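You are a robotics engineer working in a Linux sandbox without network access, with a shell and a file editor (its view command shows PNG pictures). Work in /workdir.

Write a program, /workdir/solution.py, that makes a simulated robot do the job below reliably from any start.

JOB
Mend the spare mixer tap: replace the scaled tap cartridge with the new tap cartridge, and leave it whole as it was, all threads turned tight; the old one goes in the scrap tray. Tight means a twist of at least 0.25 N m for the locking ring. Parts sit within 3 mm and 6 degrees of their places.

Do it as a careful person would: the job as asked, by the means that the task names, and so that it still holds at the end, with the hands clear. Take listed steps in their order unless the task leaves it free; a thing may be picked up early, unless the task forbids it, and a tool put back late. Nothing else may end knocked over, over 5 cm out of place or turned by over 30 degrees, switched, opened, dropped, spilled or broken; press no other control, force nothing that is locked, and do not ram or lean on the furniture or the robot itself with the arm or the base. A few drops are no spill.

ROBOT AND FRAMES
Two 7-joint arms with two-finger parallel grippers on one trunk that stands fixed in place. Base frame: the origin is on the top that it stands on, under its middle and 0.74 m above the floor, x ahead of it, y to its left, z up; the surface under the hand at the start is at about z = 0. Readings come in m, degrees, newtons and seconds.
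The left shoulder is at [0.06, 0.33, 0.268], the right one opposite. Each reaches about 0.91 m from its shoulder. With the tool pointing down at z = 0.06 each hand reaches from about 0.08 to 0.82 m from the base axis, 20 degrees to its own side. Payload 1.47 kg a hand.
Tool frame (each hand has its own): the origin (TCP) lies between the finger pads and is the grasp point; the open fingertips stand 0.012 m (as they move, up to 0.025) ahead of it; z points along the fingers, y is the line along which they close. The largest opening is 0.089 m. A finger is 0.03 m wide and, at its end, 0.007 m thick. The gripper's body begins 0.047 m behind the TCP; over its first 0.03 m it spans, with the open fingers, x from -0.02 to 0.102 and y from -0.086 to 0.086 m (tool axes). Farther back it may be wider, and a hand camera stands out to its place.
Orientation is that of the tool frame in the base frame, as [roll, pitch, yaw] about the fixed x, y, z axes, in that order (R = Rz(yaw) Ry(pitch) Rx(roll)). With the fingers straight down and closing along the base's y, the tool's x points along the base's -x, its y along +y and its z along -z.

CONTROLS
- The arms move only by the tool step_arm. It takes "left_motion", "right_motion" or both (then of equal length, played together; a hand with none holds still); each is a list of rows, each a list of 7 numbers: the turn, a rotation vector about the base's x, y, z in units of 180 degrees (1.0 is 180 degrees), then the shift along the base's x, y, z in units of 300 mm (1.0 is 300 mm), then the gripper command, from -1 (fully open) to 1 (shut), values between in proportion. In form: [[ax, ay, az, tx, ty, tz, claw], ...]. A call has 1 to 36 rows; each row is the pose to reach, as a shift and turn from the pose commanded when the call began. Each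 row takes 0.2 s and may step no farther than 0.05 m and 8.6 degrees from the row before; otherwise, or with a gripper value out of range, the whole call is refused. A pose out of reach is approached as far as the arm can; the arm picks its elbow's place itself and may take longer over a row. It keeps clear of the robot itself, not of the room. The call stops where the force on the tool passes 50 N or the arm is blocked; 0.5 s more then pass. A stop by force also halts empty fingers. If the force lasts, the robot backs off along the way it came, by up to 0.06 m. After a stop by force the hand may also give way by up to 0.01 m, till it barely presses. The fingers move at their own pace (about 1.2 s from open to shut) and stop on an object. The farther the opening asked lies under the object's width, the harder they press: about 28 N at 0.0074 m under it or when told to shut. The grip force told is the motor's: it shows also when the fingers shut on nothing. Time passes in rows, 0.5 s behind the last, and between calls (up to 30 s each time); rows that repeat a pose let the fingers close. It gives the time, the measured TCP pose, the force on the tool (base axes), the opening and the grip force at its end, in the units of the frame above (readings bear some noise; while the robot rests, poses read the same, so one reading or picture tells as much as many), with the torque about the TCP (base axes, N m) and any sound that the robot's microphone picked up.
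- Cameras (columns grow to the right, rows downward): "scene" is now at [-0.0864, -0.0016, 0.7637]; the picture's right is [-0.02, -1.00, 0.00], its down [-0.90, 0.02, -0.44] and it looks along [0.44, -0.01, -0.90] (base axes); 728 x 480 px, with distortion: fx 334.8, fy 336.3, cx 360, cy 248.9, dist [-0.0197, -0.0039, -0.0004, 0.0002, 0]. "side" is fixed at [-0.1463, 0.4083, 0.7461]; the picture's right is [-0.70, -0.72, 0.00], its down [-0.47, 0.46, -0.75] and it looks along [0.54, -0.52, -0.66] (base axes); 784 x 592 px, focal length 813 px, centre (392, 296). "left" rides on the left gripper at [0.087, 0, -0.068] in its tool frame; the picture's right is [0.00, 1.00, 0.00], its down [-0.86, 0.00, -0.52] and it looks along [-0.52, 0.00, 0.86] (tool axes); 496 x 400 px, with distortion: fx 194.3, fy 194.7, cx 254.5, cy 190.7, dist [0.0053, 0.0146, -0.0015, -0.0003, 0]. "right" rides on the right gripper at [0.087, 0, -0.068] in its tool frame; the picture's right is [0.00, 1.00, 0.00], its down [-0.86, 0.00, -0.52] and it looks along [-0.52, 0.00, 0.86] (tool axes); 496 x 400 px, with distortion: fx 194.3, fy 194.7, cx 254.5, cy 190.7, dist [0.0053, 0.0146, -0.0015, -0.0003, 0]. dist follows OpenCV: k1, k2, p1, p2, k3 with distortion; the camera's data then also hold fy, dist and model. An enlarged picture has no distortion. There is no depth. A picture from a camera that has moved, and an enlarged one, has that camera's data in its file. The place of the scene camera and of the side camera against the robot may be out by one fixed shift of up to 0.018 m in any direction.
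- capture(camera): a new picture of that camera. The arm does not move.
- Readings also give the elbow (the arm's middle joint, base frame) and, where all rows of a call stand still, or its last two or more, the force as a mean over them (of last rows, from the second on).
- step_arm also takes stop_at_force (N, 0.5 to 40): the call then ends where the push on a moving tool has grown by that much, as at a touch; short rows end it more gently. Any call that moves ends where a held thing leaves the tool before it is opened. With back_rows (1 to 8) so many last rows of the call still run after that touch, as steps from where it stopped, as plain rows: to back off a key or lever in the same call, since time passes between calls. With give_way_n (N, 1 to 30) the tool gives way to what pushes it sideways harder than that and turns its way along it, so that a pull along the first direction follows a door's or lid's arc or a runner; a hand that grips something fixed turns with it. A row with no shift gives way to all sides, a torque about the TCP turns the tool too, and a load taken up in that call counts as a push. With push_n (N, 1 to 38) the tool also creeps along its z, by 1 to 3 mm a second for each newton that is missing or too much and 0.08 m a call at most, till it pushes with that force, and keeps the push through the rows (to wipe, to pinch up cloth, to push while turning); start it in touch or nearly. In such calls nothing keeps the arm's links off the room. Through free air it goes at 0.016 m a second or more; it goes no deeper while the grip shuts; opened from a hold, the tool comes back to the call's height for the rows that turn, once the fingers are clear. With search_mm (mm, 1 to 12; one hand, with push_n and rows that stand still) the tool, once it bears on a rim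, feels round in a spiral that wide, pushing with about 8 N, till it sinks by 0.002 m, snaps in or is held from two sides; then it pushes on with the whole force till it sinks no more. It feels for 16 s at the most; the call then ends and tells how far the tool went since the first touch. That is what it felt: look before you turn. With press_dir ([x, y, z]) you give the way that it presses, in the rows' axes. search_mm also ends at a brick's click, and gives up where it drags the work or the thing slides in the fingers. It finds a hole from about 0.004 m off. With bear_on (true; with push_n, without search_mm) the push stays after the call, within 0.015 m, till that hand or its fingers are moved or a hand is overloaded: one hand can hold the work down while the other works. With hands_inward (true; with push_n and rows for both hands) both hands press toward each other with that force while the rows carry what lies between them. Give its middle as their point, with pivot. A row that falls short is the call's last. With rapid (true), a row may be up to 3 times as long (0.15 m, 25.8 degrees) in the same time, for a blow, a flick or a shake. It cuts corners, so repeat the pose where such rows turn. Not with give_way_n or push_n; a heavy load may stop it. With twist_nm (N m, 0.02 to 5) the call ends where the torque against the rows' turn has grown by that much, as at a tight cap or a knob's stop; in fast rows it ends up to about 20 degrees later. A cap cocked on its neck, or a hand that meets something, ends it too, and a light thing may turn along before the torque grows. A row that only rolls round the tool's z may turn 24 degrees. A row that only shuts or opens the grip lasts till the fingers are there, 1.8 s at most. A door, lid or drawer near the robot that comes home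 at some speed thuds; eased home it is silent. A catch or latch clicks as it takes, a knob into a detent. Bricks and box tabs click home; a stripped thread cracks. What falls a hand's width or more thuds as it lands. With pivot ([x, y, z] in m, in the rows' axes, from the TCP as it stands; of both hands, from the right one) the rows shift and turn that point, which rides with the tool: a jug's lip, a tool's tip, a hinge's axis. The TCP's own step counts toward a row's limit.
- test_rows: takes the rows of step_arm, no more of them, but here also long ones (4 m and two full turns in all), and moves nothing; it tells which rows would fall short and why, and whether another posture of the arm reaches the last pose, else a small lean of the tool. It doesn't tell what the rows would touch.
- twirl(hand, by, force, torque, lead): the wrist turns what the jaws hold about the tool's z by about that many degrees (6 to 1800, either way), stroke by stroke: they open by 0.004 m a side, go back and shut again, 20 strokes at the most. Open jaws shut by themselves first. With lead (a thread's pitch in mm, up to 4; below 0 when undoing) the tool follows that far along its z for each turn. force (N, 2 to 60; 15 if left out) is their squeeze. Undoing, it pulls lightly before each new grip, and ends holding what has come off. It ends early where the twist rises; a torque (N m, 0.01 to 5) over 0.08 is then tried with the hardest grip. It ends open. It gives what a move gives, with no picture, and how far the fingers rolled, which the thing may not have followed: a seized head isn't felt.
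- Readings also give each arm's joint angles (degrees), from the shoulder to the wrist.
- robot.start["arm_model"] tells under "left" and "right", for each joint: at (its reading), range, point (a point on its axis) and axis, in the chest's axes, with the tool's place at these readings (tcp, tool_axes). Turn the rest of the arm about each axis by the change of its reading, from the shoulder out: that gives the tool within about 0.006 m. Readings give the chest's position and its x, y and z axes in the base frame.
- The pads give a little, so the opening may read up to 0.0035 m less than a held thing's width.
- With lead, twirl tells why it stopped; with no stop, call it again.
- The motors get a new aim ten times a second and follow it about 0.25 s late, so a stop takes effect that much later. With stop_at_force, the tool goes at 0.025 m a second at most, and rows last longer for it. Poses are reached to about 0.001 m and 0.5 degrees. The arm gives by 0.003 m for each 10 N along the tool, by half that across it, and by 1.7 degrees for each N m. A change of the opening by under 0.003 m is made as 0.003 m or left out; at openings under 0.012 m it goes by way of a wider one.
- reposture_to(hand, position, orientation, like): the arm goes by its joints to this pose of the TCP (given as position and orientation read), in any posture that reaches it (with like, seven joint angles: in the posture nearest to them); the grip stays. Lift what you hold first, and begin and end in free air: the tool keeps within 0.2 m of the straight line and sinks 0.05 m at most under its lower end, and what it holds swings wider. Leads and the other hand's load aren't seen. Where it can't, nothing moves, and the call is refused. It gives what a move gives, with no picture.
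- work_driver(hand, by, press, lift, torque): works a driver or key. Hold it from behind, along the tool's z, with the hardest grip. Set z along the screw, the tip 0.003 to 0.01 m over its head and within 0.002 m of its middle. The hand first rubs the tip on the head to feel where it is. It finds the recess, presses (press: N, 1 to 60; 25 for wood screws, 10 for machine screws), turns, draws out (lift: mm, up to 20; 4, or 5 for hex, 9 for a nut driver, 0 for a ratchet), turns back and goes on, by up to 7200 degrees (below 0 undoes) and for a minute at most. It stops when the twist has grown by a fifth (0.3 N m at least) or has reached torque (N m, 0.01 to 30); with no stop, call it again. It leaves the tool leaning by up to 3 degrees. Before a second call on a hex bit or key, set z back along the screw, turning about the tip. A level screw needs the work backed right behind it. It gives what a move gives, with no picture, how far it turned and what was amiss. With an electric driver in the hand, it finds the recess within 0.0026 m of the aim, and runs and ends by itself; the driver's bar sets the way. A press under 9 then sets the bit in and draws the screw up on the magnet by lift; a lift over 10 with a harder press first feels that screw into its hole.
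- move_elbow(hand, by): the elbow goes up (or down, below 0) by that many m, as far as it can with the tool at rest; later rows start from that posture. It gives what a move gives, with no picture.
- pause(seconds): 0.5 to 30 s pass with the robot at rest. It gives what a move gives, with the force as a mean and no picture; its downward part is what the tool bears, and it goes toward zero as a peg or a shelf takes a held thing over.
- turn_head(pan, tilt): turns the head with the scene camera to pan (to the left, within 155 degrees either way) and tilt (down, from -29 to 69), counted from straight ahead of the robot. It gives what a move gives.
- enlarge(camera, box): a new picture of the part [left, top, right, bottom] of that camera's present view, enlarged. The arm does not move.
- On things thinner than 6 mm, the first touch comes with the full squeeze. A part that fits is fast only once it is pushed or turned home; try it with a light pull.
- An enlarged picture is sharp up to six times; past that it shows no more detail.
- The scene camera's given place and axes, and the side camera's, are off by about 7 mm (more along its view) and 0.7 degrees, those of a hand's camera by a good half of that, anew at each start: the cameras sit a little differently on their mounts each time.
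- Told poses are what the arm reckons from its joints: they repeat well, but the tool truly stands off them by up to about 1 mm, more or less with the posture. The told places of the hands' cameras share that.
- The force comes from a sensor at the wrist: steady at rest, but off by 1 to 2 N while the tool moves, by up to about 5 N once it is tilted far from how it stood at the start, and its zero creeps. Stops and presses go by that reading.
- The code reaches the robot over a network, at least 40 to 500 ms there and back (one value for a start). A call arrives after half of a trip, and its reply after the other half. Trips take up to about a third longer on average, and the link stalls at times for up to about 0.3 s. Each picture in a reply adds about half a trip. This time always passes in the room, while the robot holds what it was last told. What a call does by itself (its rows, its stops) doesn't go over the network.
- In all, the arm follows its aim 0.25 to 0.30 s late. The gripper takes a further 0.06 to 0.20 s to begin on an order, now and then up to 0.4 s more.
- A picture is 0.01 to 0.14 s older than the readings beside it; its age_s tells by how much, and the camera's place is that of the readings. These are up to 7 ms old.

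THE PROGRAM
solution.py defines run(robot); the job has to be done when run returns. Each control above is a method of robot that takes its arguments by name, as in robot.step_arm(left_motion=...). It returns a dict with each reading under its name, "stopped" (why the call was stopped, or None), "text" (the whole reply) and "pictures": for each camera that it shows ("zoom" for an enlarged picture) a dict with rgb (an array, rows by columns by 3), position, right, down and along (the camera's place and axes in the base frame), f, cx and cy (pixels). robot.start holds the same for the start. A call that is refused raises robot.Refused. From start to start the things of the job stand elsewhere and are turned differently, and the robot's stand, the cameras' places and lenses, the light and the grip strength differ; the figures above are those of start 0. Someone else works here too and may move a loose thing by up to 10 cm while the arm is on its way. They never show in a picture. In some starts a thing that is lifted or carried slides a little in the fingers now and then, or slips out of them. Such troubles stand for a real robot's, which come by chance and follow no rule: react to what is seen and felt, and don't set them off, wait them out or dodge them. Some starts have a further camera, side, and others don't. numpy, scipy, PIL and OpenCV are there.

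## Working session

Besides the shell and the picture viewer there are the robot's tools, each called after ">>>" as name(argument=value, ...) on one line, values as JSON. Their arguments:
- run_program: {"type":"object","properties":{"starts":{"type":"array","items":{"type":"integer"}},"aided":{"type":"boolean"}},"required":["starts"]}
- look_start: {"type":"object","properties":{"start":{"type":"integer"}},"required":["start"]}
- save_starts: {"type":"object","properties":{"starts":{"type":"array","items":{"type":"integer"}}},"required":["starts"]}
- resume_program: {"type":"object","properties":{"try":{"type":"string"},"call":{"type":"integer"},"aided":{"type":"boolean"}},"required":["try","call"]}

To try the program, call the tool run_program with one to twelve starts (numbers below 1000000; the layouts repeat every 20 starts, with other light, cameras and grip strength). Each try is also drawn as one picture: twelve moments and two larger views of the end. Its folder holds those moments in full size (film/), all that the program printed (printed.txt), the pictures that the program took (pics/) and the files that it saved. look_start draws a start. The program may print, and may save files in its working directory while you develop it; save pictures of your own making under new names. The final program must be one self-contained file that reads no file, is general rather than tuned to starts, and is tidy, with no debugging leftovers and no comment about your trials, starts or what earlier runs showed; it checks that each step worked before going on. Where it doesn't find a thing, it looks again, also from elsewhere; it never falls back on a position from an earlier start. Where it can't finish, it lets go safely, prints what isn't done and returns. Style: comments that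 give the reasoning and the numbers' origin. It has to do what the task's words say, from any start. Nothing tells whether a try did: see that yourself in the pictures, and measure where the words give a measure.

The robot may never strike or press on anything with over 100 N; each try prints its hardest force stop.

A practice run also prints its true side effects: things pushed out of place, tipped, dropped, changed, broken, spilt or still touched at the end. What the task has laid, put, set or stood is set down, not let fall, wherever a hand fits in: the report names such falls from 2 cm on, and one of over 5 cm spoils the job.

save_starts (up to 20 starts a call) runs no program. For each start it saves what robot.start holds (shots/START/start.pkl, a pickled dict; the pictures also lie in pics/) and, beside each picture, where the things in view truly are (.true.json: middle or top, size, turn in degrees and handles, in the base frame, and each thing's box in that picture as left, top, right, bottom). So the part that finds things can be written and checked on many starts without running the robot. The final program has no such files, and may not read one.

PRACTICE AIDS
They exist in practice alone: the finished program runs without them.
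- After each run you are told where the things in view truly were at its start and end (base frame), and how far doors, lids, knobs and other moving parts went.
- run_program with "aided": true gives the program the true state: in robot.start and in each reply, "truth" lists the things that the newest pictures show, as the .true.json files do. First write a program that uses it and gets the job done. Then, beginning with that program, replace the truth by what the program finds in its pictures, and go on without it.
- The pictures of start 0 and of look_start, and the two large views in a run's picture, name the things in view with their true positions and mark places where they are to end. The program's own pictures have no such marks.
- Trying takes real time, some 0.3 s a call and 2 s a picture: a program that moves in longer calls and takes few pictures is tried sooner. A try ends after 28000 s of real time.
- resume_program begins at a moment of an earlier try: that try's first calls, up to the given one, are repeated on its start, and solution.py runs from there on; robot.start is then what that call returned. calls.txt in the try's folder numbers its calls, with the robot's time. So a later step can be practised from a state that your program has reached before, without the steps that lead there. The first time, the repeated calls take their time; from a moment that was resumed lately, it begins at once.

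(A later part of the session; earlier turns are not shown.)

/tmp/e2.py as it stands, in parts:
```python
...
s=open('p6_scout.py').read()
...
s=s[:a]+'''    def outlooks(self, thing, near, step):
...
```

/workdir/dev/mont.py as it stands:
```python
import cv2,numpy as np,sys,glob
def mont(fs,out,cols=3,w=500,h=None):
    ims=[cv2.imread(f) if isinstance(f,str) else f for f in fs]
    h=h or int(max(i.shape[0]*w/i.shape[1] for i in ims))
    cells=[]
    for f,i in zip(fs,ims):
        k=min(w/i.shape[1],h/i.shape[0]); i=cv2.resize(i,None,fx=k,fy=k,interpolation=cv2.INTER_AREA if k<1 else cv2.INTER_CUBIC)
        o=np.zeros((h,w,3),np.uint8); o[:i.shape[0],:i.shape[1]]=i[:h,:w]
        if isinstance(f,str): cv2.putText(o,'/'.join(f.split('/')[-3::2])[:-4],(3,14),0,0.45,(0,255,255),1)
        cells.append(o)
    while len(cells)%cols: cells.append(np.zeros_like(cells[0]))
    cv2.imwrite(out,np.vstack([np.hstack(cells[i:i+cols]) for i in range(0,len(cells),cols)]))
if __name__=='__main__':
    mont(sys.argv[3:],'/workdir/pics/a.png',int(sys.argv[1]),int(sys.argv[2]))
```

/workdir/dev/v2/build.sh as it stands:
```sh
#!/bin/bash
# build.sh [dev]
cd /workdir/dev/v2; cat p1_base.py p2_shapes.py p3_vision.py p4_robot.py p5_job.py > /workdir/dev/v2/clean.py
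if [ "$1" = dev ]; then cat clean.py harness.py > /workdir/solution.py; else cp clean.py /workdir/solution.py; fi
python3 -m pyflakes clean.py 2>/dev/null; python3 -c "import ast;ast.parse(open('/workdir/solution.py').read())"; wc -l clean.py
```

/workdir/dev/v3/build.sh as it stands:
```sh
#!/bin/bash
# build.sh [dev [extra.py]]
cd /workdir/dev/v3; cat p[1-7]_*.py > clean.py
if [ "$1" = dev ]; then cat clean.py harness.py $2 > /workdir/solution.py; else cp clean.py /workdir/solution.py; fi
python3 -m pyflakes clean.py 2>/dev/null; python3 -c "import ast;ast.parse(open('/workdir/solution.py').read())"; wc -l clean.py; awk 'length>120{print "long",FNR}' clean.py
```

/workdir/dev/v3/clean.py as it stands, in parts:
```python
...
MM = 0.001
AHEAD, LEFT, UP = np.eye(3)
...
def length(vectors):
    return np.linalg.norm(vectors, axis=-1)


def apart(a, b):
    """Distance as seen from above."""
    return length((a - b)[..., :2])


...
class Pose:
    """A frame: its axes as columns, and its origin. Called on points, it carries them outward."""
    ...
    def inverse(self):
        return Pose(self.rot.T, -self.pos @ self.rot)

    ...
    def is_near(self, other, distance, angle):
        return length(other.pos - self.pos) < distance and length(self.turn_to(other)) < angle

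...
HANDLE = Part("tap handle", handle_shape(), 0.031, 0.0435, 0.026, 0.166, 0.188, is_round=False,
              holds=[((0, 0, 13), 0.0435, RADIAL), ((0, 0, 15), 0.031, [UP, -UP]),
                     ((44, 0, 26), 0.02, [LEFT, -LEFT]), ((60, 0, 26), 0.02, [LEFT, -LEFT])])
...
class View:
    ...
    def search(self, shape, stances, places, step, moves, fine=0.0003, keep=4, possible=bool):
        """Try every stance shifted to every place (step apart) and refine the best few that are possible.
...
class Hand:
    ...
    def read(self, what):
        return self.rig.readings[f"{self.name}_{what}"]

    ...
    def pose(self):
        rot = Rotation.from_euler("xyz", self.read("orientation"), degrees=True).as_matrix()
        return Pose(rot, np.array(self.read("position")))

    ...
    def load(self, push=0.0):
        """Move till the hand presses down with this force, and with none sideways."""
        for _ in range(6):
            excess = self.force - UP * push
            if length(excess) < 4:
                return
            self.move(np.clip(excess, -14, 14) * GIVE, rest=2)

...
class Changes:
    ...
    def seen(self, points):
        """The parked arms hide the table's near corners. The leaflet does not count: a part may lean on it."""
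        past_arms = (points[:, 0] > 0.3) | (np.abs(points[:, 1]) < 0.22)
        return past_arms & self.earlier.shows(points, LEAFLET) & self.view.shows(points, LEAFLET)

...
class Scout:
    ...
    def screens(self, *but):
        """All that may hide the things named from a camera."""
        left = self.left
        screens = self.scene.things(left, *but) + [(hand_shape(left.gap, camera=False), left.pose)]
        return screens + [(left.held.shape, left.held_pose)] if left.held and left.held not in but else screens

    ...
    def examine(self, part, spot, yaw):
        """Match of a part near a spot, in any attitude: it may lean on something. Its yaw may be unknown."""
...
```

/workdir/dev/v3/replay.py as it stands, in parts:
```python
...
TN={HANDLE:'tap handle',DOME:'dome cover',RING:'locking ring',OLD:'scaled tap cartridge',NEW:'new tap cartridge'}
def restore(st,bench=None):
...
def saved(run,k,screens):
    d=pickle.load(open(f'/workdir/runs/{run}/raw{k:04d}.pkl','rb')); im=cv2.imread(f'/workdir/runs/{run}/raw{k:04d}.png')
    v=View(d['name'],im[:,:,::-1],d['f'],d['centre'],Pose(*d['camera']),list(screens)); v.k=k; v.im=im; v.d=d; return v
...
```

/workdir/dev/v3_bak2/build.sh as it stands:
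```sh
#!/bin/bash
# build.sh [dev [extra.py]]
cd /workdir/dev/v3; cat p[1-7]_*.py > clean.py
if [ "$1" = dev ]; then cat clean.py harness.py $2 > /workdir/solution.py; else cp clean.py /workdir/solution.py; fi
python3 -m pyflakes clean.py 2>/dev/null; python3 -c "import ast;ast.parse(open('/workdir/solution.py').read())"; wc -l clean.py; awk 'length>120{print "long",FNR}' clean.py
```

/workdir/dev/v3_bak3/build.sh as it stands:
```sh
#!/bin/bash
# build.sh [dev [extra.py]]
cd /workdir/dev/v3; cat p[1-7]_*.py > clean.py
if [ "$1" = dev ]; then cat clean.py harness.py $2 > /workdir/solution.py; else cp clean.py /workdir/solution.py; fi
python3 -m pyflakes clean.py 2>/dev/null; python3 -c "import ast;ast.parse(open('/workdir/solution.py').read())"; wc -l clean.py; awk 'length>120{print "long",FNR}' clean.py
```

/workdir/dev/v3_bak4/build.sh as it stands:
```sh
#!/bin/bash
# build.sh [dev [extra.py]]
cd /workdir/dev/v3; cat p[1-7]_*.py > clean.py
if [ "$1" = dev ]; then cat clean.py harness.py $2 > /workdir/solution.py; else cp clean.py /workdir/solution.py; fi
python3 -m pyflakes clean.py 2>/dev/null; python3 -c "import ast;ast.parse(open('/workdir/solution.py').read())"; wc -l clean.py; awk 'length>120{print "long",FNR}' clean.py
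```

```bash
cd /workdir/dev/v3; cat > ex_all.py <<'E'
exec(open('/workdir/dev/v3/replay.py').read().split("if __name__=='__main__':\n    a=")[0])
import glob
half=int(sys.argv[1]); cases=[]
for d in sorted(glob.glob('/workdir/runs/034_*')+glob.glob('/workdir/runs/03[67]_*')+glob.glob('/workdir/runs/04[045]_*')):
    run=d.split('/')[-1]; L=open(d+'/log.txt').read().split('\n'); seen=[]
    for i,l in enumerate(L):
        m=re.match(r' *(\d+) examine\((.*?),(.*)\)$',l)
        if not m or '~ v' not in L[i+1]: continue
        part=NAMES[m[2]]; k=int(re.search(r'~ v(\d+)',L[i+1])[1]); v=[float(x) for x in re.findall(r'-?[\d.]+(?:e-?\d+)?',m[3])]
        dd=pickle.load(open(f'{d}/raw{k:04d}.pkl','rb')); cam=Pose(*dd['camera'])
        if m[3][0]=='[': spot=np.array(v[:3]); yaw=v[3] if len(v)>3 else None
        else:
            ray=cam.rot@np.r_[(np.array(cv2.imread(f'{d}/raw{k:04d}.png').shape[1::-1])/2-dd['centre'])/dd['f'],1]; spot=cam.pos+ray*(0.02-cam.pos[2])/ray[2]; yaw=v[3]
        tr=dd['truth'].get(TN[part]); true=tr is not None and apart(np.array(tr['centre']),spot)<0.035
        st=dd['state']; lf=st['around'].get('LEAFLET'); near=lf and abs(Pose(*lf).inverse()(spot)[1])<0.08 and abs(Pose(*lf).inverse()(spot)[0])<0.27
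        wl=st['around'].get('WALL'); near=near or (wl and Pose(*wl).inverse()(spot)[0]>-0.07)
        if near and not any(p is part and apart(s,spot)<0.015 and c.is_near(cam,0.03,20) for p,s,c in seen):
            seen.append((part,spot,cam)); cases.append((run,k,part,spot,yaw,true,tr))
print(len(cases),'cases',sum(c[5] for c in cases),'true',flush=True)
for run,k,part,spot,yaw,true,tr in cases[half::2]:
    d=pickle.load(open(f'/workdir/runs/{run}/raw{k:04d}.pkl','rb')); job=restore(d['state']); s=job.scout
    s.zoom=lambda point,size,*but: saved(run,k,s.screens(*but)); out=[]
    for w in (0,1):
        if not w: s.wary=lambda v:v
        else: del s.wary
        m=s.examine(part,spot,yaw); c=np.array([33.5,0,15.5])*MM if part is HANDLE else UP*part.height/2
        out.append(f"{m.score:.2f}"+(f" err {length(m.pose(c)-tr['centre'])*1000:.0f}/{m.pose.tilt-tr.get('tilt',0):.0f}" if m.pose and true else ''))
    print('T' if true else 'F',run[-8:],k,part.name,' -> '.join(out),flush=True)
E
(python3 ex_all.py 0 > /tmp/ex0.txt 2>&1 & python3 ex_all.py 1 > /tmp/ex1.txt 2>&1 & wait); head -1 /tmp/ex0.txt; cat /tmp/ex[01].txt | grep '^T' | sort; cat /tmp/ex[01].txt | grep '^F' | awk '$(NF-2)>0.26||$NF>0.24' | sort; grep -c '^F' /tmp/ex[01].txt; grep -A5 Traceback /tmp/ex[01].txt
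```

```text
Still running in the background as job /tmp/bash_jobs.1000/66606eeb4ea7 (pid 14770).
```

```bash
cat /tmp/bash_jobs.1000/66606eeb4ea7/stdout /tmp/bash_jobs.1000/66606eeb4ea7/stderr
```

```text
134 cases 43 true
T start100 193 tap handle 0.59 err 3/0 -> 0.59 err 3/0
T start100 494 scaled cartridge 0.52 err 2/0 -> 0.44 err 3/0
T start100 514 scaled cartridge 0.54 err 2/0 -> 0.45 err 3/-0
T start100 557 scaled cartridge 0.54 err 3/0 -> 0.46 err 3/0
T start100 63 new cartridge 0.59 err 3/0 -> 0.59 err 3/0
T start101 101 new cartridge 0.57 err 1/0 -> 0.57 err 1/0
T start101 178 tap handle 0.65 err 2/-0 -> 0.48 err 2/-0
T start101 592 scaled cartridge 0.59 err 2/0 -> 0.51 err 2/0
T start101 619 scaled cartridge 0.71 err 1/0 -> 0.71 err 1/0
T start101 63 new cartridge 0.67 err 2/0 -> 0.61 err 2/0
T start101 661 scaled cartridge 0.60 err 1/0 -> 0.60 err 1/0
T start103 205 tap handle 0.58 err 1/-0 -> 0.36 err 1/-0
T start103 230 tap handle 0.56 err 1/0 -> 0.43 err 1/0
T start103 28 tap handle 0.63 err 1/-0 -> 0.40 err 1/-0
T start103 45 tap handle 0.57 err 1/-0 -> 0.49 err 1/-0
T start105 107 new cartridge 0.58 err 1/0 -> 0.58 err 1/0
T start105 749 scaled cartridge 0.68 err 1/0 -> 0.68 err 1/0
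T start106 75 new cartridge 0.64 err 1/0 -> 0.64 err 1/0
T start108 56 tap handle 0.21 err 21/40 -> 0.35 err 1/1
T start111 200 tap handle 0.71 err 1/0 -> 0.71 err 1/0
T start114 189 tap handle 0.65 err 4/3 -> 0.65 err 4/3
T start114 63 new cartridge 0.36 err 12/13 -> 0.36 err 12/13
T start117 116 locking ring 0.70 err 1/0 -> 0.70 err 1/0
T start117 129 locking ring 0.63 err 1/0 -> 0.63 err 1/0
T start117 140 tap handle 0.74 err 2/0 -> 0.43 err 2/0
T start117 161 tap handle 0.38 err 22/-11 -> 0.31 err 1/0
T start117 198 tap handle 0.71 err 1/1 -> 0.45 err 2/1
T start117 209 tap handle 0.32 err 45/-46 -> 0.32 err 1/0
T start117 215 tap handle 0.41 err 1/1 -> 0.29 err 1/0
T start117 29 locking ring 0.29 err 1/0 -> 0.16 err 1/0
T start117 33 locking ring 0.29 err 1/0 -> 0.15 err 1/0
T start117 36 locking ring 0.59 err 2/2 -> 0.49 err 1/2
T start117 39 locking ring 0.47 err 1/0 -> 0.48 err 1/1
T start117 64 locking ring 0.65 err 0/0 -> 0.52 err 0/0
T start117 644 locking ring 0.29 err 1/0 -> 0.16 err 1/-0
T start117 657 locking ring 0.31 err 21/-26 -> 0.18 err 18/-26
T start117 668 locking ring 0.54 err 0/0 -> 0.38 err 1/0
T start117 676 locking ring 0.56 err 0/0 -> 0.45 err 0/0
T start117 73 locking ring 0.61 err 0/0 -> 0.47 err 0/0
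T start117 80 locking ring 0.61 err 1/-0 -> 0.53 err 1/-0
T start117 830 scaled cartridge 0.64 err 0/0 -> 0.64 err 0/0
T start119 261 tap handle 0.75 err 1/0 -> 0.75 err 1/0
T start119 272 tap handle 0.79 err 2/0 -> 0.71 err 2/0
F start100 143 tap handle 0.52 -> 0.26
F start100 154 tap handle 0.48 -> 0.48
F start100 467 scaled cartridge 0.46 -> 0.13
F start108 441 tap handle 0.40 -> 0.28
F start108 449 tap handle 0.32 -> 0.21
F start108 48 tap handle 0.42 -> 0.38
F start108 52 tap handle 0.31 -> 0.36
F start111 823 scaled cartridge 0.12 -> 0.27
F start114 180 tap handle 0.44 -> 0.22
F start114 181 tap handle 0.31 -> 0.12
F start114 182 tap handle 0.35 -> 0.16
F start114 339 dome cover 0.46 -> 0.46
F start114 340 dome cover 0.33 -> 0.13
F start114 341 dome cover 0.32 -> 0.09
F start114 410 dome cover 0.33 -> 0.07
F start117 141 tap handle 0.70 -> 0.46
F start117 142 tap handle 0.42 -> 0.11
F start117 165 tap handle 0.34 -> 0.17
F start117 197 tap handle 0.46 -> 0.38
F start117 200 tap handle 0.37 -> 0.18
F start117 206 tap handle 0.31 -> 0.17
F start117 207 tap handle 0.36 -> 0.32
F start117 208 tap handle 0.34 -> 0.31
F start117 216 tap handle 0.46 -> 0.34
F start117 235 tap handle 0.27 -> 0.05
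F start117 285 tap handle 0.22 -> 0.36
F start117 650 locking ring 0.57 -> 0.35
/tmp/ex0.txt:46
/tmp/ex1.txt:45
```

```bash
cd /workdir/dev/v3; sed -e 's/for run,k,part,spot,yaw,true,tr in cases\[half::2\]:/for run,k,part,spot,yaw,true,tr in [c for c in cases if (c[0][-3:],c[1]) in {("100",154),("108",48),("108",52),("114",339),("117",141),("117",197),("117",207),("117",208),("117",216),("117",285),("117",650)}][half::2]:/' -e 's/if m.pose and true else/if m.pose and tr else/' -e 's/for w in (0,1):/for w in (0,1)[1:]:/' -e 's/        else: del s.wary//' ex_all.py > ex_some.py; (python3 ex_some.py 0 & python3 ex_some.py 1 & wait) 2>&1 | sort; python3 t69.py 2>&1 | cut -c1-200
```

```text
134 cases 43 true
134 cases 43 true
F start100 154 tap handle 0.48 err 3/0
F start108 48 tap handle 0.38 err 1/1
F start108 52 tap handle 0.36 err 0/1
F start114 339 dome cover 0.46 err 166/32
F start117 141 tap handle 0.46 err 3/0
F start117 197 tap handle 0.38 err 28/-25
F start117 207 tap handle 0.32 err 2/1
F start117 208 tap handle 0.31 err 1/1
F start117 216 tap handle 0.34 err 1/0
F start117 285 tap handle 0.36 err 821/-44
F start117 650 locking ring 0.35 err 1/0
506_left ['<(483.4,287.8,-0.0|60.5,0.0) s=0.47>', '<(482.8,286.7,31.0|61.5,180.0) s=0.40>', '<(488.3,295.4,31.0|62.0,180.0) s=0.35>', '<(446.3,191.2,21.9|-83.6,90.0) s=0.25>', '<(399.1,256.2,25.9|-168
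  examine <(482.9,288.2,0.0|60.9,0.0) s=0.64>
515_left ['<(483.1,287.9,0.0|60.0,0.0) s=0.41>', '<(483.4,296.0,31.0|60.0,180.0) s=0.38>', '<(483.4,296.1,31.0|60.1,180.0) s=0.36>', '<(445.3,99.0,21.9|82.8,90.0) s=0.29>', '<(454.5,167.1,21.9|-94.0,9
  examine <None s=0.00>
526_left ['<(482.4,287.4,0.0|60.2,0.0) s=0.41>', '<(484.4,301.5,31.0|60.2,180.0) s=0.37>', '<(482.0,284.2,31.0|65.7,180.0) s=0.35>', '<(441.8,91.9,21.9|80.5,90.0) s=0.31>', '<(456.3,182.7,21.9|-95.9,9
  examine <None s=0.00>
535_left ['<(481.1,282.4,31.0|67.4,180.0) s=0.35>', '<(482.5,287.4,0.0|60.0,0.0) s=0.35>', '<(483.9,310.7,31.0|58.0,180.0) s=0.29>', '<(440.1,84.2,21.9|80.4,90.0) s=0.23>', '<(439.6,77.3,21.9|80.7,90.
  examine <None s=0.00>
```

```bash
cd /workdir/dev/v3; ./build.sh; rm -rf ../v3_bak5; cp -r . ../v3_bak5; grep -c "open(\|pickle\|truth" /workdir/solution.py; md5sum /workdir/solution.py
```

```text
2131 clean.py
0
4df2799a40433818d807cda8f86434ae  /workdir/solution.py
```

>>> run_program(starts=[76,77,78,79,80,81,82,83,84,85,86,89])

```text
start 76: the program ran to its end; ended at 820 s after 447 calls; force stops 0; side effects: none; picture: runs/046_start76/film.png
truly, at the start (base frame, m): spare mixer tap middle [0.332, 0.056, 0.074], turned -85.0 degrees; new tap cartridge middle [0.42, 0.257, 0.042], turned -81.0 degrees; dome cover middle [0.329, 0.086, 0.148], turned -85.0 degrees; tap handle middle [0.332, 0.052, 0.182], turned -85.0 degrees; scrap tray top [0.353, -0.218, 0.004], turned -101.0 degrees; scrap tray middle [0.353, -0.218, 0.006], turned -101.0 degrees; leaflet middle [0.589, 0.062, 0.133], turned -90.0 degrees; parts tray middle [0.357, 0.303, 0.006], turned -81.0 degrees
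truly, at the end (base frame, m): spare mixer tap middle [0.332, 0.056, 0.074], turned -85.0 degrees; new tap cartridge middle [0.329, 0.086, 0.15], turned -94.0 degrees; dome cover middle [0.329, 0.086, 0.148], turned 165.0 degrees; tap handle middle [0.333, 0.053, 0.182], turned -83.0 degrees; scaled tap cartridge middle [0.354, -0.219, 0.042], turned -146.0 degrees; scrap tray top [0.353, -0.218, 0.004], turned -101.0 degrees; parts tray middle [0.357, 0.302, 0.006], turned -81.0 degrees; scrap tray middle [0.353, -0.218, 0.006], turned -101.0 degrees
The tap has its new cartridge and is whole again; the old one is in the scrap tray.

start 77: the program ran to its end; ended at 953 s after 536 calls; force stops 0; side effects: tap worn was dropped, not set down; picture: runs/046_start77/film.png
truly, at the start (base frame, m): spare mixer tap middle [0.272, -0.056, 0.074], turned -100.0 degrees; new tap cartridge middle [0.351, 0.161, 0.042], turned -98.0 degrees; dome cover middle [0.277, -0.026, 0.148], turned -100.0 degrees; tap handle middle [0.271, -0.059, 0.182], turned -100.0 degrees; scrap tray top [0.303, -0.32, 0.004], turned -63.0 degrees; leaflet middle [0.562, -0.143, 0.133], turned -92.0 degrees; parts tray middle [0.305, 0.223, 0.006], turned -98.0 degrees
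truly, at the end (base frame, m): spare mixer tap middle [0.272, -0.056, 0.074], turned -100.0 degrees; new tap cartridge middle [0.277, -0.026, 0.15], turned -127.0 degrees; dome cover middle [0.277, -0.026, 0.148], turned -46.0 degrees; tap handle middle [0.272, -0.059, 0.182], turned -99.0 degrees; scaled tap cartridge middle [0.275, -0.252, 0.042], turned -58.0 degrees; scrap tray top [0.303, -0.32, 0.004], turned -63.0 degrees; scrap tray middle [0.303, -0.32, 0.006], turned -63.0 degrees; parts tray middle [0.305, 0.223, 0.006], turned -98.0 degrees
The tap has its new cartridge and is whole again; the old one is in the scrap tray.

start 78: the program ran to its end; ended at 801 s after 476 calls; force stops 0; side effects: none; picture: runs/046_start78/film.png
truly, at the start (base frame, m): spare mixer tap middle [0.267, 0.063, 0.074], turned -85.0 degrees; new tap cartridge middle [0.408, 0.251, 0.042], turned -89.0 degrees; dome cover middle [0.264, 0.093, 0.148], turned -85.0 degrees; tap handle middle [0.267, 0.06, 0.182], turned -85.0 degrees; scrap tray top [0.335, -0.161, 0.004], turned -94.0 degrees; leaflet middle [0.599, -0.013, 0.133], turned -97.0 degrees; parts tray middle [0.352, 0.305, 0.006], turned -89.0 degrees; scrap tray middle [0.335, -0.161, 0.006], turned -94.0 degrees
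truly, at the end (base frame, m): spare mixer tap middle [0.266, 0.063, 0.074], turned -85.0 degrees; new tap cartridge middle [0.264, 0.092, 0.15], turned -124.0 degrees; dome cover middle [0.264, 0.093, 0.148], turned 163.0 degrees; tap handle middle [0.267, 0.059, 0.182], turned -84.0 degrees; scaled tap cartridge middle [0.334, -0.16, 0.042], turned 122.0 degrees; scrap tray top [0.335, -0.161, 0.004], turned -94.0 degrees; parts tray middle [0.354, 0.306, 0.006], turned -89.0 degrees
The tap has its new cartridge and is whole again; the old one is in the scrap tray.

start 79: the program ran to its end; ended at 809 s after 473 calls; force stops 0; side effects: none; picture: runs/046_start79/film.png
truly, at the start (base frame, m): spare mixer tap middle [0.267, 0.038, 0.074], turned -87.0 degrees; new tap cartridge middle [0.415, 0.24, 0.042], turned -80.0 degrees; dome cover middle [0.265, 0.068, 0.148], turned -87.0 degrees; tap handle middle [0.267, 0.035, 0.182], turned -87.0 degrees; scrap tray top [0.35, -0.196, 0.004], turned -84.0 degrees; parts tray middle [0.352, 0.285, 0.006], turned -80.0 degrees; leaflet middle [0.602, 0.029, 0.133], turned -84.0 degrees
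truly, at the end (base frame, m): spare mixer tap middle [0.266, 0.04, 0.074], turned -87.0 degrees; new tap cartridge middle [0.265, 0.069, 0.15], turned -88.0 degrees; locking ring middle [0.265, 0.07, 0.146], turned -81.0 degrees; dome cover middle [0.265, 0.07, 0.148], turned -7.0 degrees; tap handle middle [0.267, 0.036, 0.182], turned -87.0 degrees; scaled tap cartridge middle [0.35, -0.194, 0.042], turned -150.0 degrees; scrap tray top [0.35, -0.196, 0.004], turned -84.0 degrees; parts tray middle [0.352, 0.285, 0.006], turned -80.0 degrees; scrap tray middle [0.35, -0.196, 0.006], turned -84.0 degrees
The tap has its new cartridge and is whole again; the old one is in the scrap tray.

start 80: the program ran to its end; ended at 815 s after 449 calls; force stops 0; side effects: none; picture: runs/046_start80/film.png
truly, at the start (base frame, m): spare mixer tap middle [0.246, 0.057, 0.074], turned -90.0 degrees; new tap cartridge middle [0.339, 0.224, 0.042], turned -92.0 degrees; dome cover middle [0.246, 0.087, 0.148], turned -90.0 degrees; tap handle middle [0.246, 0.053, 0.182], turned -90.0 degrees; scrap tray top [0.278, -0.184, 0.004], turned -87.0 degrees; leaflet middle [0.548, 0.03, 0.133], turned -81.0 degrees; parts tray middle [0.286, 0.28, 0.006], turned -92.0 degrees; scrap tray middle [0.278, -0.184, 0.006], turned -87.0 degrees
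truly, at the end (base frame, m): spare mixer tap middle [0.246, 0.057, 0.074], turned -89.0 degrees; new tap cartridge middle [0.246, 0.087, 0.15], turned -129.0 degrees; locking ring middle [0.246, 0.087, 0.146], turned 143.0 degrees; dome cover middle [0.246, 0.087, 0.148], turned 158.0 degrees; tap handle middle [0.246, 0.054, 0.182], turned -89.0 degrees; scaled tap cartridge middle [0.277, -0.18, 0.042], turned 180.0 degrees; scrap tray top [0.278, -0.184, 0.004], turned -87.0 degrees; parts tray middle [0.286, 0.28, 0.006], turned -92.0 degrees; scrap tray middle [0.278, -0.184, 0.006], turned -87.0 degrees
The tap has its new cartridge and is whole again; the old one is in the scrap tray.

start 81: the program ran to its end; ended at 1037 s after 514 calls; force stops 0; side effects: none; picture: runs/046_start81/film.png
truly, at the start (base frame, m): spare mixer tap middle [0.292, 0.102, 0.074], turned -110.0 degrees; new tap cartridge middle [0.399, 0.294, 0.042], turned -99.0 degrees; dome cover middle [0.303, 0.13, 0.148], turned -110.0 degrees; tap handle middle [0.291, 0.098, 0.182], turned -110.0 degrees; scrap tray top [0.337, -0.158, 0.004], turned -90.0 degrees; leaflet middle [0.596, 0.117, 0.133], turned -90.0 degrees; parts tray middle [0.353, 0.357, 0.006], turned -99.0 degrees; scrap tray middle [0.337, -0.158, 0.006], turned -90.0 degrees
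truly, at the end (base frame, m): spare mixer tap middle [0.292, 0.102, 0.074], turned -110.0 degrees; new tap cartridge middle [0.302, 0.13, 0.15], turned -139.0 degrees; dome cover middle [0.303, 0.13, 0.148], turned 157.0 degrees; tap handle middle [0.291, 0.099, 0.182], turned -111.0 degrees; scaled tap cartridge middle [0.339, -0.156, 0.042], turned 122.0 degrees; scrap tray top [0.337, -0.158, 0.004], turned -90.0 degrees; parts tray middle [0.353, 0.357, 0.006], turned -99.0 degrees
The tap has its new cartridge and is whole again; the old one is in the scrap tray.

start 82: the program ran to its end; ended at 760 s after 458 calls; force stops 0; side effects: none; picture: runs/046_start82/film.png
truly, at the start (base frame, m): spare mixer tap middle [0.26, 0.052, 0.074], turned -109.0 degrees; new tap cartridge middle [0.424, 0.22, 0.042], turned -89.0 degrees; dome cover middle [0.269, 0.08, 0.148], turned -109.0 degrees; tap handle middle [0.258, 0.048, 0.182], turned -109.0 degrees; scrap tray top [0.334, -0.205, 0.004], turned -100.0 degrees; scrap tray middle [0.334, -0.205, 0.006], turned -100.0 degrees; leaflet middle [0.61, 0.048, 0.133], turned -86.0 degrees; parts tray middle [0.368, 0.274, 0.006], turned -89.0 degrees
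truly, at the end (base frame, m): spare mixer tap middle [0.26, 0.052, 0.074], turned -109.0 degrees; new tap cartridge middle [0.269, 0.08, 0.15], turned -124.0 degrees; dome cover middle [0.269, 0.08, 0.148], turned 116.0 degrees; tap handle middle [0.259, 0.048, 0.182], turned -108.0 degrees; scaled tap cartridge middle [0.335, -0.202, 0.042], turned -179.0 degrees; scrap tray top [0.334, -0.205, 0.004], turned -100.0 degrees; parts tray middle [0.368, 0.274, 0.006], turned -89.0 degrees; scrap tray middle [0.334, -0.205, 0.006], turned -100.0 degrees
The tap has its new cartridge and is whole again; the old one is in the scrap tray.

start 83: the program ran to its end; ended at 757 s after 460 calls; force stops 0; side effects: none; picture: runs/046_start83/film.png
truly, at the start (base frame, m): spare mixer tap middle [0.322, 0.151, 0.074], turned -83.0 degrees; new tap cartridge middle [0.315, 0.37, 0.042], turned -85.0 degrees; dome cover middle [0.318, 0.181, 0.148], turned -83.0 degrees; tap handle middle [0.322, 0.147, 0.182], turned -83.0 degrees; scrap tray top [0.234, -0.105, 0.004], turned -78.0 degrees; leaflet middle [0.514, 0.119, 0.133], turned -92.0 degrees; parts tray middle [0.255, 0.42, 0.006], turned -85.0 degrees
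truly, at the end (base frame, m): spare mixer tap middle [0.321, 0.151, 0.074], turned -83.0 degrees; new tap cartridge middle [0.317, 0.181, 0.15], turned -130.0 degrees; locking ring middle [0.318, 0.181, 0.146], turned -90.0 degrees; dome cover middle [0.318, 0.181, 0.148], turned -164.0 degrees; tap handle middle [0.322, 0.148, 0.182], turned -82.0 degrees; scaled tap cartridge middle [0.234, -0.104, 0.042], turned 150.0 degrees; scrap tray top [0.234, -0.105, 0.004], turned -78.0 degrees; parts tray middle [0.255, 0.42, 0.006], turned -85.0 degrees
The tap has its new cartridge and is whole again; the old one is in the scrap tray.

start 84: the program ran to its end; ended at 938 s after 479 calls; force stops 0; side effects: none; picture: runs/046_start84/film.png
truly, at the start (base frame, m): spare mixer tap middle [0.315, -0.009, 0.074], turned -84.0 degrees; new tap cartridge middle [0.322, 0.209, 0.042], turned -80.0 degrees; dome cover middle [0.312, 0.021, 0.148], turned -84.0 degrees; tap handle middle [0.316, -0.012, 0.182], turned -84.0 degrees; scrap tray top [0.258, -0.226, 0.004], turned -88.0 degrees; leaflet middle [0.515, 0.049, 0.133], turned -85.0 degrees; parts tray middle [0.259, 0.254, 0.006], turned -80.0 degrees
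truly, at the end (base frame, m): spare mixer tap middle [0.315, -0.008, 0.074], turned -83.0 degrees; new tap cartridge middle [0.311, 0.022, 0.15], turned -102.0 degrees; locking ring middle [0.311, 0.022, 0.146], turned -88.0 degrees; dome cover middle [0.311, 0.022, 0.148], turned -94.0 degrees; tap handle middle [0.315, -0.011, 0.182], turned -83.0 degrees; scaled tap cartridge middle [0.257, -0.224, 0.042], turned 120.0 degrees; scrap tray top [0.258, -0.226, 0.004], turned -88.0 degrees; parts tray middle [0.259, 0.254, 0.006], turned -80.0 degrees; scrap tray middle [0.258, -0.226, 0.006], turned -88.0 degrees
The tap has its new cartridge and is whole again; the old one is in the scrap tray.

start 85: the program ran to its end; ended at 790 s after 461 calls; force stops 0; side effects: none; picture: runs/046_start85/film.png
truly, at the start (base frame, m): spare mixer tap middle [0.261, 0.042, 0.074], turned -96.0 degrees; new tap cartridge middle [0.377, 0.239, 0.042], turned -77.0 degrees; dome cover middle [0.264, 0.072, 0.148], turned -96.0 degrees; tap handle middle [0.261, 0.039, 0.182], turned -96.0 degrees; scrap tray top [0.309, -0.178, 0.004], turned -94.0 degrees; leaflet middle [0.568, 0.146, 0.133], turned -87.0 degrees; parts tray middle [0.311, 0.281, 0.006], turned -77.0 degrees; scrap tray middle [0.309, -0.178, 0.006], turned -94.0 degrees
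truly, at the end (base frame, m): spare mixer tap middle [0.261, 0.042, 0.074], turned -96.0 degrees; new tap cartridge middle [0.263, 0.072, 0.15], turned -113.0 degrees; locking ring middle [0.264, 0.072, 0.146], turned -97.0 degrees; dome cover middle [0.264, 0.072, 0.148], turned 161.0 degrees; tap handle middle [0.26, 0.039, 0.182], turned -96.0 degrees; scaled tap cartridge middle [0.308, -0.176, 0.042], turned -179.0 degrees; scrap tray top [0.309, -0.178, 0.004], turned -94.0 degrees; parts tray middle [0.311, 0.281, 0.006], turned -77.0 degrees; scrap tray middle [0.309, -0.178, 0.006], turned -94.0 degrees
The tap has its new cartridge and is whole again; the old one is in the scrap tray.

start 86: the program ran to its end; ended at 956 s after 487 calls; force stops 0; side effects: none; picture: runs/046_start86/film.png
truly, at the start (base frame, m): spare mixer tap middle [0.406, 0.089, 0.074], turned -92.0 degrees; new tap cartridge middle [0.39, 0.259, 0.042], turned -92.0 degrees; dome cover middle [0.407, 0.12, 0.148], turned -92.0 degrees; tap handle middle [0.406, 0.086, 0.182], turned -92.0 degrees; scrap tray top [0.33, -0.172, 0.004], turned -111.0 degrees; parts tray middle [0.337, 0.316, 0.006], turned -92.0 degrees; leaflet middle [0.597, 0.145, 0.133], turned -89.0 degrees
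truly, at the end (base frame, m): spare mixer tap middle [0.406, 0.09, 0.074], turned -91.0 degrees; new tap cartridge middle [0.406, 0.12, 0.15], turned -108.0 degrees; dome cover middle [0.407, 0.12, 0.148], turned -121.0 degrees; tap handle middle [0.407, 0.086, 0.182], turned -90.0 degrees; scaled tap cartridge middle [0.332, -0.173, 0.042], turned -149.0 degrees; scrap tray top [0.33, -0.172, 0.004], turned -111.0 degrees; parts tray middle [0.337, 0.316, 0.006], turned -92.0 degrees
The tap has its new cartridge and is whole again; the old one is in the scrap tray.

start 89: the program ran to its end; ended at 791 s after 475 calls; force stops 0; side effects: none; picture: runs/046_start89/film.png
truly, at the start (base frame, m): spare mixer tap middle [0.305, 0.041, 0.074], turned -76.0 degrees; new tap cartridge middle [0.382, 0.27, 0.042], turned -80.0 degrees; dome cover middle [0.298, 0.071, 0.148], turned -76.0 degrees; tap handle middle [0.306, 0.038, 0.182], turned -76.0 degrees; scrap tray top [0.292, -0.204, 0.004], turned -85.0 degrees; leaflet middle [0.563, -0.001, 0.133], turned -93.0 degrees; scrap tray middle [0.292, -0.204, 0.006], turned -85.0 degrees; parts tray middle [0.318, 0.314, 0.006], turned -80.0 degrees
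truly, at the end (base frame, m): spare mixer tap middle [0.305, 0.041, 0.074], turned -76.0 degrees; new tap cartridge middle [0.298, 0.071, 0.15], turned -111.0 degrees; dome cover middle [0.298, 0.071, 0.148], turned -3.0 degrees; tap handle middle [0.307, 0.038, 0.182], turned -74.0 degrees; scaled tap cartridge middle [0.292, -0.203, 0.042], turned -150.0 degrees; scrap tray top [0.292, -0.204, 0.004], turned -85.0 degrees; parts tray middle [0.318, 0.314, 0.006], turned -80.0 degrees; scrap tray middle [0.292, -0.204, 0.006], turned -85.0 degrees
The tap has its new cartridge and is whole again; the old one is in the scrap tray.
```

View /workdir/runs/046_start77/film.png

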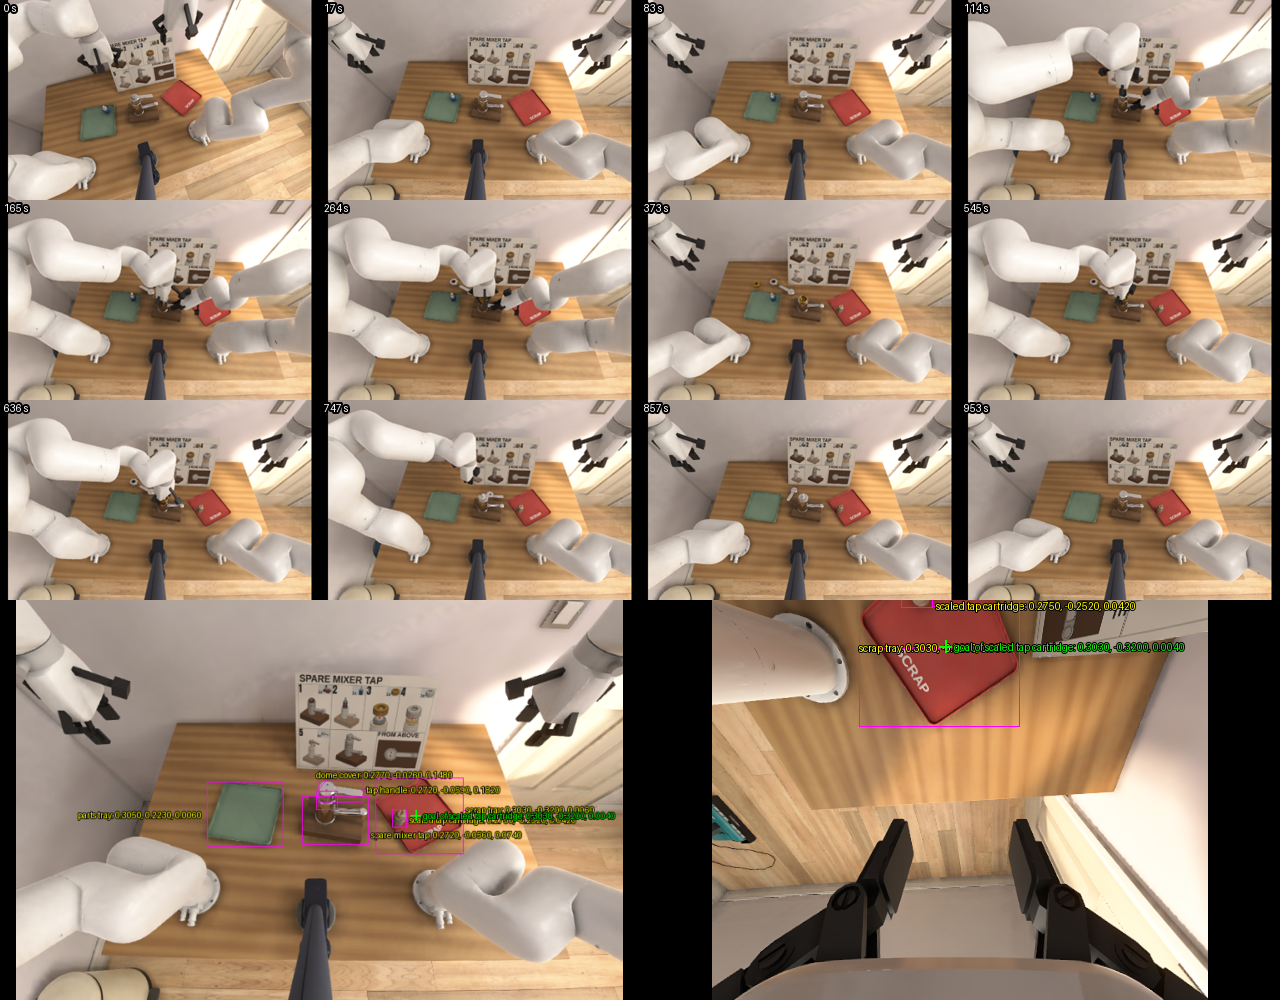

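```bash
cd /workdir/runs/046_start77; cat printed.txt; grep -n "pause" calls.txt; ls pics | grep png | tr '\n' ' '; echo; sed -n '150,310p' calls.txt | tr '\n' ';'
```

```text
The tap has its new cartridge and is whole again; the old one is in the scrap tray.
210:210 362.5 s pause
429:429 746.5 s pause
000_left.png 000_right.png 000_scene.png 000_side.png 007_scene.png 008_zoom.png 009_scene.png 010_zoom.png 011_scene.png 012_zoom.png 013_scene.png 014_zoom.png 015_scene.png 016_zoom.png 018_scene.png 019_zoom.png 024_zoom.png 025_left.png 031_zoom.png 037_zoom.png 042_zoom.png 043_left.png 047_zoom.png 049_left.png 053_scene.png 062_zoom.png 073_zoom.png 095_zoom.png 103_zoom.png 106_zoom.png 112_zoom.png 129_zoom.png 135_zoom.png 138_zoom.png 145_zoom.png 187_zoom.png 192_zoom.png 196_zoom.png 201_zoom.png 248_scene.png 253_left.png 254_zoom.png 260_left.png 264_zoom.png 272_zoom.png 274_zoom.png 320_zoom.png 324_zoom.png 332_zoom.png 334_zoom.png 347_zoom.png 355_zoom.png 407_zoom.png 412_zoom.png 419_zoom.png 421_zoom.png 463_zoom.png 467_zoom.png 481_scene.png 485_left.png 486_zoom.png 490_zoom.png 498_zoom.png 503_zoom.png 528_scene.png 532_left.png 533_zoom.png 537_zoom.png 545_zoom.png 546_zoom.png 549_zoom.png 582_zoom.png 583_zoom.png 
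150 269.3 s step_arm;151 270.3 s step_arm;152 271.6 s step_arm;153 274.8 s step_arm;154 275.9 s step_arm;155 277.9 s step_arm;156 281.5 s step_arm;157 282.7 s step_arm;158 284.6 s step_arm;159 284.7 s enlarge;160 286.4 s test_rows;161 290.1 s step_arm;162 292.9 s step_arm;163 296.0 s step_arm;164 296.1 s enlarge;165 297.6 s step_arm;166 299.2 s step_arm;167 299.4 s enlarge;168 299.8 s test_rows;169 301.8 s step_arm;170 305.5 s step_arm;171 306.5 s step_arm;172 306.6 s enlarge;173 308.0 s step_arm;174 311.3 s step_arm;175 312.7 s step_arm;176 314.0 s step_arm;177 315.2 s step_arm;178 316.5 s step_arm;179 317.7 s step_arm;180 318.9 s step_arm;181 320.2 s step_arm;182 321.5 s step_arm;183 322.7 s step_arm;184 324.0 s step_arm;185 325.2 s step_arm;186 326.5 s step_arm;187 327.7 s step_arm;188 328.9 s step_arm;189 330.2 s step_arm;190 331.4 s step_arm;191 332.7 s step_arm;192 333.9 s step_arm;193 335.2 s step_arm;194 336.4 s step_arm;195 337.5 s step_arm;196 338.8 s step_arm;197 340.0 s step_arm;198 341.3 s step_arm;199 342.5 s step_arm;200 344.2 s step_arm;201 345.4 s step_arm;202 347.9 s step_arm;203 349.0 s step_arm;204 351.0 s step_arm;205 353.1 s step_arm;206 355.1 s step_arm;207 357.2 s step_arm;208 357.4 s test_rows;209 359.9 s step_arm;210 362.5 s pause;211 363.9 s step_arm;212 365.6 s step_arm;213 366.6 s step_arm;214 373.0 s step_arm;215 373.2 s capture;216 374.9 s test_rows;217 375.7 s step_arm;218 382.1 s step_arm;219 383.7 s step_arm;220 383.8 s capture;221 387.3 s enlarge;222 389.8 s test_rows;223 391.2 s step_arm;224 392.2 s step_arm;225 394.1 s step_arm;226 394.2 s capture;227 399.5 s test_rows;228 403.7 s step_arm;229 405.6 s step_arm;230 405.7 s enlarge;231 409.4 s step_arm;232 410.8 s step_arm;233 414.1 s step_arm;234 414.3 s test_rows;235 416.3 s step_arm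;236 417.4 s step_arm;237 417.5 s enlarge;238 419.3 s step_arm;239 419.4 s enlarge;240 422.0 s step_arm;241 423.2 s step_arm;242 424.4 s step_arm;243 425.7 s step_arm;244 426.9 s step_arm;245 428.2 s step_arm;246 429.5 s step_arm;247 430.7 s step_arm;248 432.0 s step_arm;249 433.2 s step_arm;250 434.5 s step_arm;251 435.8 s step_arm;252 437.0 s step_arm;253 438.2 s step_arm;254 439.5 s step_arm;255 440.8 s step_arm;256 442.0 s step_arm;257 443.3 s step_arm;258 444.5 s step_arm;259 445.8 s step_arm;260 447.0 s step_arm;261 448.3 s step_arm;262 449.6 s step_arm;263 450.8 s step_arm;264 452.1 s step_arm;265 453.3 s step_arm;266 454.6 s step_arm;267 455.8 s step_arm;268 457.1 s step_arm;269 458.3 s step_arm;270 459.6 s step_arm;271 460.8 s step_arm;272 462.1 s step_arm;273 463.3 s step_arm;274 464.6 s step_arm;275 465.8 s step_arm;276 467.0 s step_arm;277 468.3 s step_arm;278 469.5 s step_arm;279 470.8 s step_arm;280 472.4 s step_arm;281 474.1 s step_arm;282 475.2 s step_arm;283 475.3 s enlarge;284 479.6 s test_rows;285 483.3 s step_arm;286 485.5 s step_arm;287 485.6 s enlarge;288 489.1 s step_arm;289 491.1 s step_arm;290 494.9 s step_arm;291 495.1 s test_rows;292 499.1 s step_arm;293 500.1 s step_arm;294 500.2 s enlarge;295 502.1 s step_arm;296 502.2 s enlarge;297 503.6 s step_arm;298 504.6 s step_arm;299 505.8 s step_arm;300 509.2 s step_arm;301 510.5 s step_arm;302 511.8 s step_arm;303 513.0 s step_arm;304 514.3 s step_arm;305 515.6 s step_arm;306 516.8 s step_arm;307 518.1 s step_arm;308 518.2 s enlarge;309 519.5 s step_arm;310 520.6 s step_arm;
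```

```bash
cd /workdir/runs/046_start77; sed -n '395,536p' calls.txt | tr '\n' ';'; cd pics; python3 /workdir/dev/mont.py 4 460 201_zoom.png 248_scene.png 253_left.png 254_zoom.png 421_zoom.png 463_zoom.png 467_zoom.png 485_left.png 486_zoom.png 490_zoom.png 498_zoom.png 503_zoom.png
```

```text
395 692.7 s step_arm;396 693.9 s step_arm;397 695.2 s step_arm;398 696.4 s step_arm;399 697.9 s step_arm;400 699.5 s step_arm;401 701.2 s step_arm;402 702.2 s step_arm;403 705.1 s step_arm;404 706.4 s step_arm;405 707.6 s step_arm;406 708.8 s step_arm;407 710.1 s step_arm;408 711.4 s step_arm;409 712.6 s step_arm;410 713.9 s step_arm;411 715.1 s step_arm;412 716.4 s step_arm;413 717.6 s step_arm;414 718.9 s step_arm;415 719.7 s step_arm;416 721.4 s step_arm;417 723.0 s step_arm;418 723.1 s enlarge;419 726.6 s test_rows;420 730.3 s step_arm;421 732.5 s step_arm;422 732.6 s enlarge;423 734.0 s step_arm;424 735.1 s step_arm;425 736.1 s step_arm;426 739.6 s step_arm;427 741.7 s step_arm;428 743.9 s step_arm;429 746.5 s pause;430 748.4 s step_arm;431 750.0 s step_arm;432 751.1 s step_arm;433 752.5 s step_arm;434 757.0 s step_arm;435 757.1 s capture;436 758.8 s test_rows;437 762.8 s step_arm;438 764.0 s step_arm;439 764.1 s capture;440 771.9 s enlarge;441 783.3 s test_rows;442 787.2 s step_arm;443 789.2 s step_arm;444 789.4 s enlarge;445 793.2 s step_arm;446 794.2 s step_arm;447 795.3 s step_arm;448 796.3 s step_arm;449 798.3 s step_arm;450 801.9 s step_arm;451 802.0 s enlarge;452 803.4 s test_rows;453 805.7 s step_arm;454 807.9 s step_arm;455 809.1 s step_arm;456 809.3 s enlarge;457 809.9 s test_rows;458 812.2 s step_arm;459 814.4 s step_arm;460 815.7 s step_arm;461 819.1 s step_arm;462 821.1 s step_arm;463 822.4 s step_arm;464 824.0 s step_arm;465 824.9 s step_arm;466 827.1 s step_arm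;467 829.4 s step_arm;468 831.6 s step_arm;469 833.3 s move_elbow;470 834.3 s test_rows;471 836.5 s step_arm;472 838.8 s step_arm;473 841.0 s step_arm;474 843.9 s step_arm;475 846.9 s step_arm;476 848.1 s step_arm;477 849.8 s step_arm;478 852.4 s step_arm;479 857.0 s step_arm;480 857.2 s capture;481 858.5 s test_rows;482 862.8 s step_arm;483 863.9 s step_arm;484 864.0 s capture;485 870.8 s enlarge;486 881.6 s test_rows;487 883.6 s step_arm;488 885.9 s step_arm;489 886.0 s enlarge;490 889.8 s step_arm;491 890.9 s step_arm;492 892.8 s step_arm;493 896.5 s step_arm;494 896.7 s test_rows;495 900.1 s step_arm;496 901.1 s step_arm;497 901.3 s enlarge;498 901.8 s enlarge;499 903.5 s step_arm;500 903.6 s enlarge;501 905.2 s step_arm;502 906.2 s step_arm;503 907.3 s step_arm;504 909.3 s step_arm;505 910.6 s step_arm;506 911.8 s step_arm;507 913.1 s step_arm;508 914.3 s step_arm;509 915.6 s step_arm;510 916.8 s step_arm;511 918.0 s step_arm;512 919.3 s step_arm;513 920.6 s step_arm;514 921.9 s step_arm;515 923.1 s step_arm;516 924.4 s step_arm;517 925.6 s step_arm;518 926.9 s step_arm;519 928.1 s step_arm;520 929.4 s step_arm;521 930.6 s step_arm;522 931.8 s step_arm;523 933.1 s step_arm;524 934.3 s step_arm;525 935.6 s step_arm;526 936.8 s step_arm;527 938.1 s step_arm;528 939.3 s step_arm;529 940.6 s step_arm;530 941.8 s step_arm;531 943.5 s step_arm;532 944.5 s step_arm;533 944.6 s enlarge;534 946.4 s enlarge;535 948.0 s step_arm;536 952.6 s step_arm;
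```

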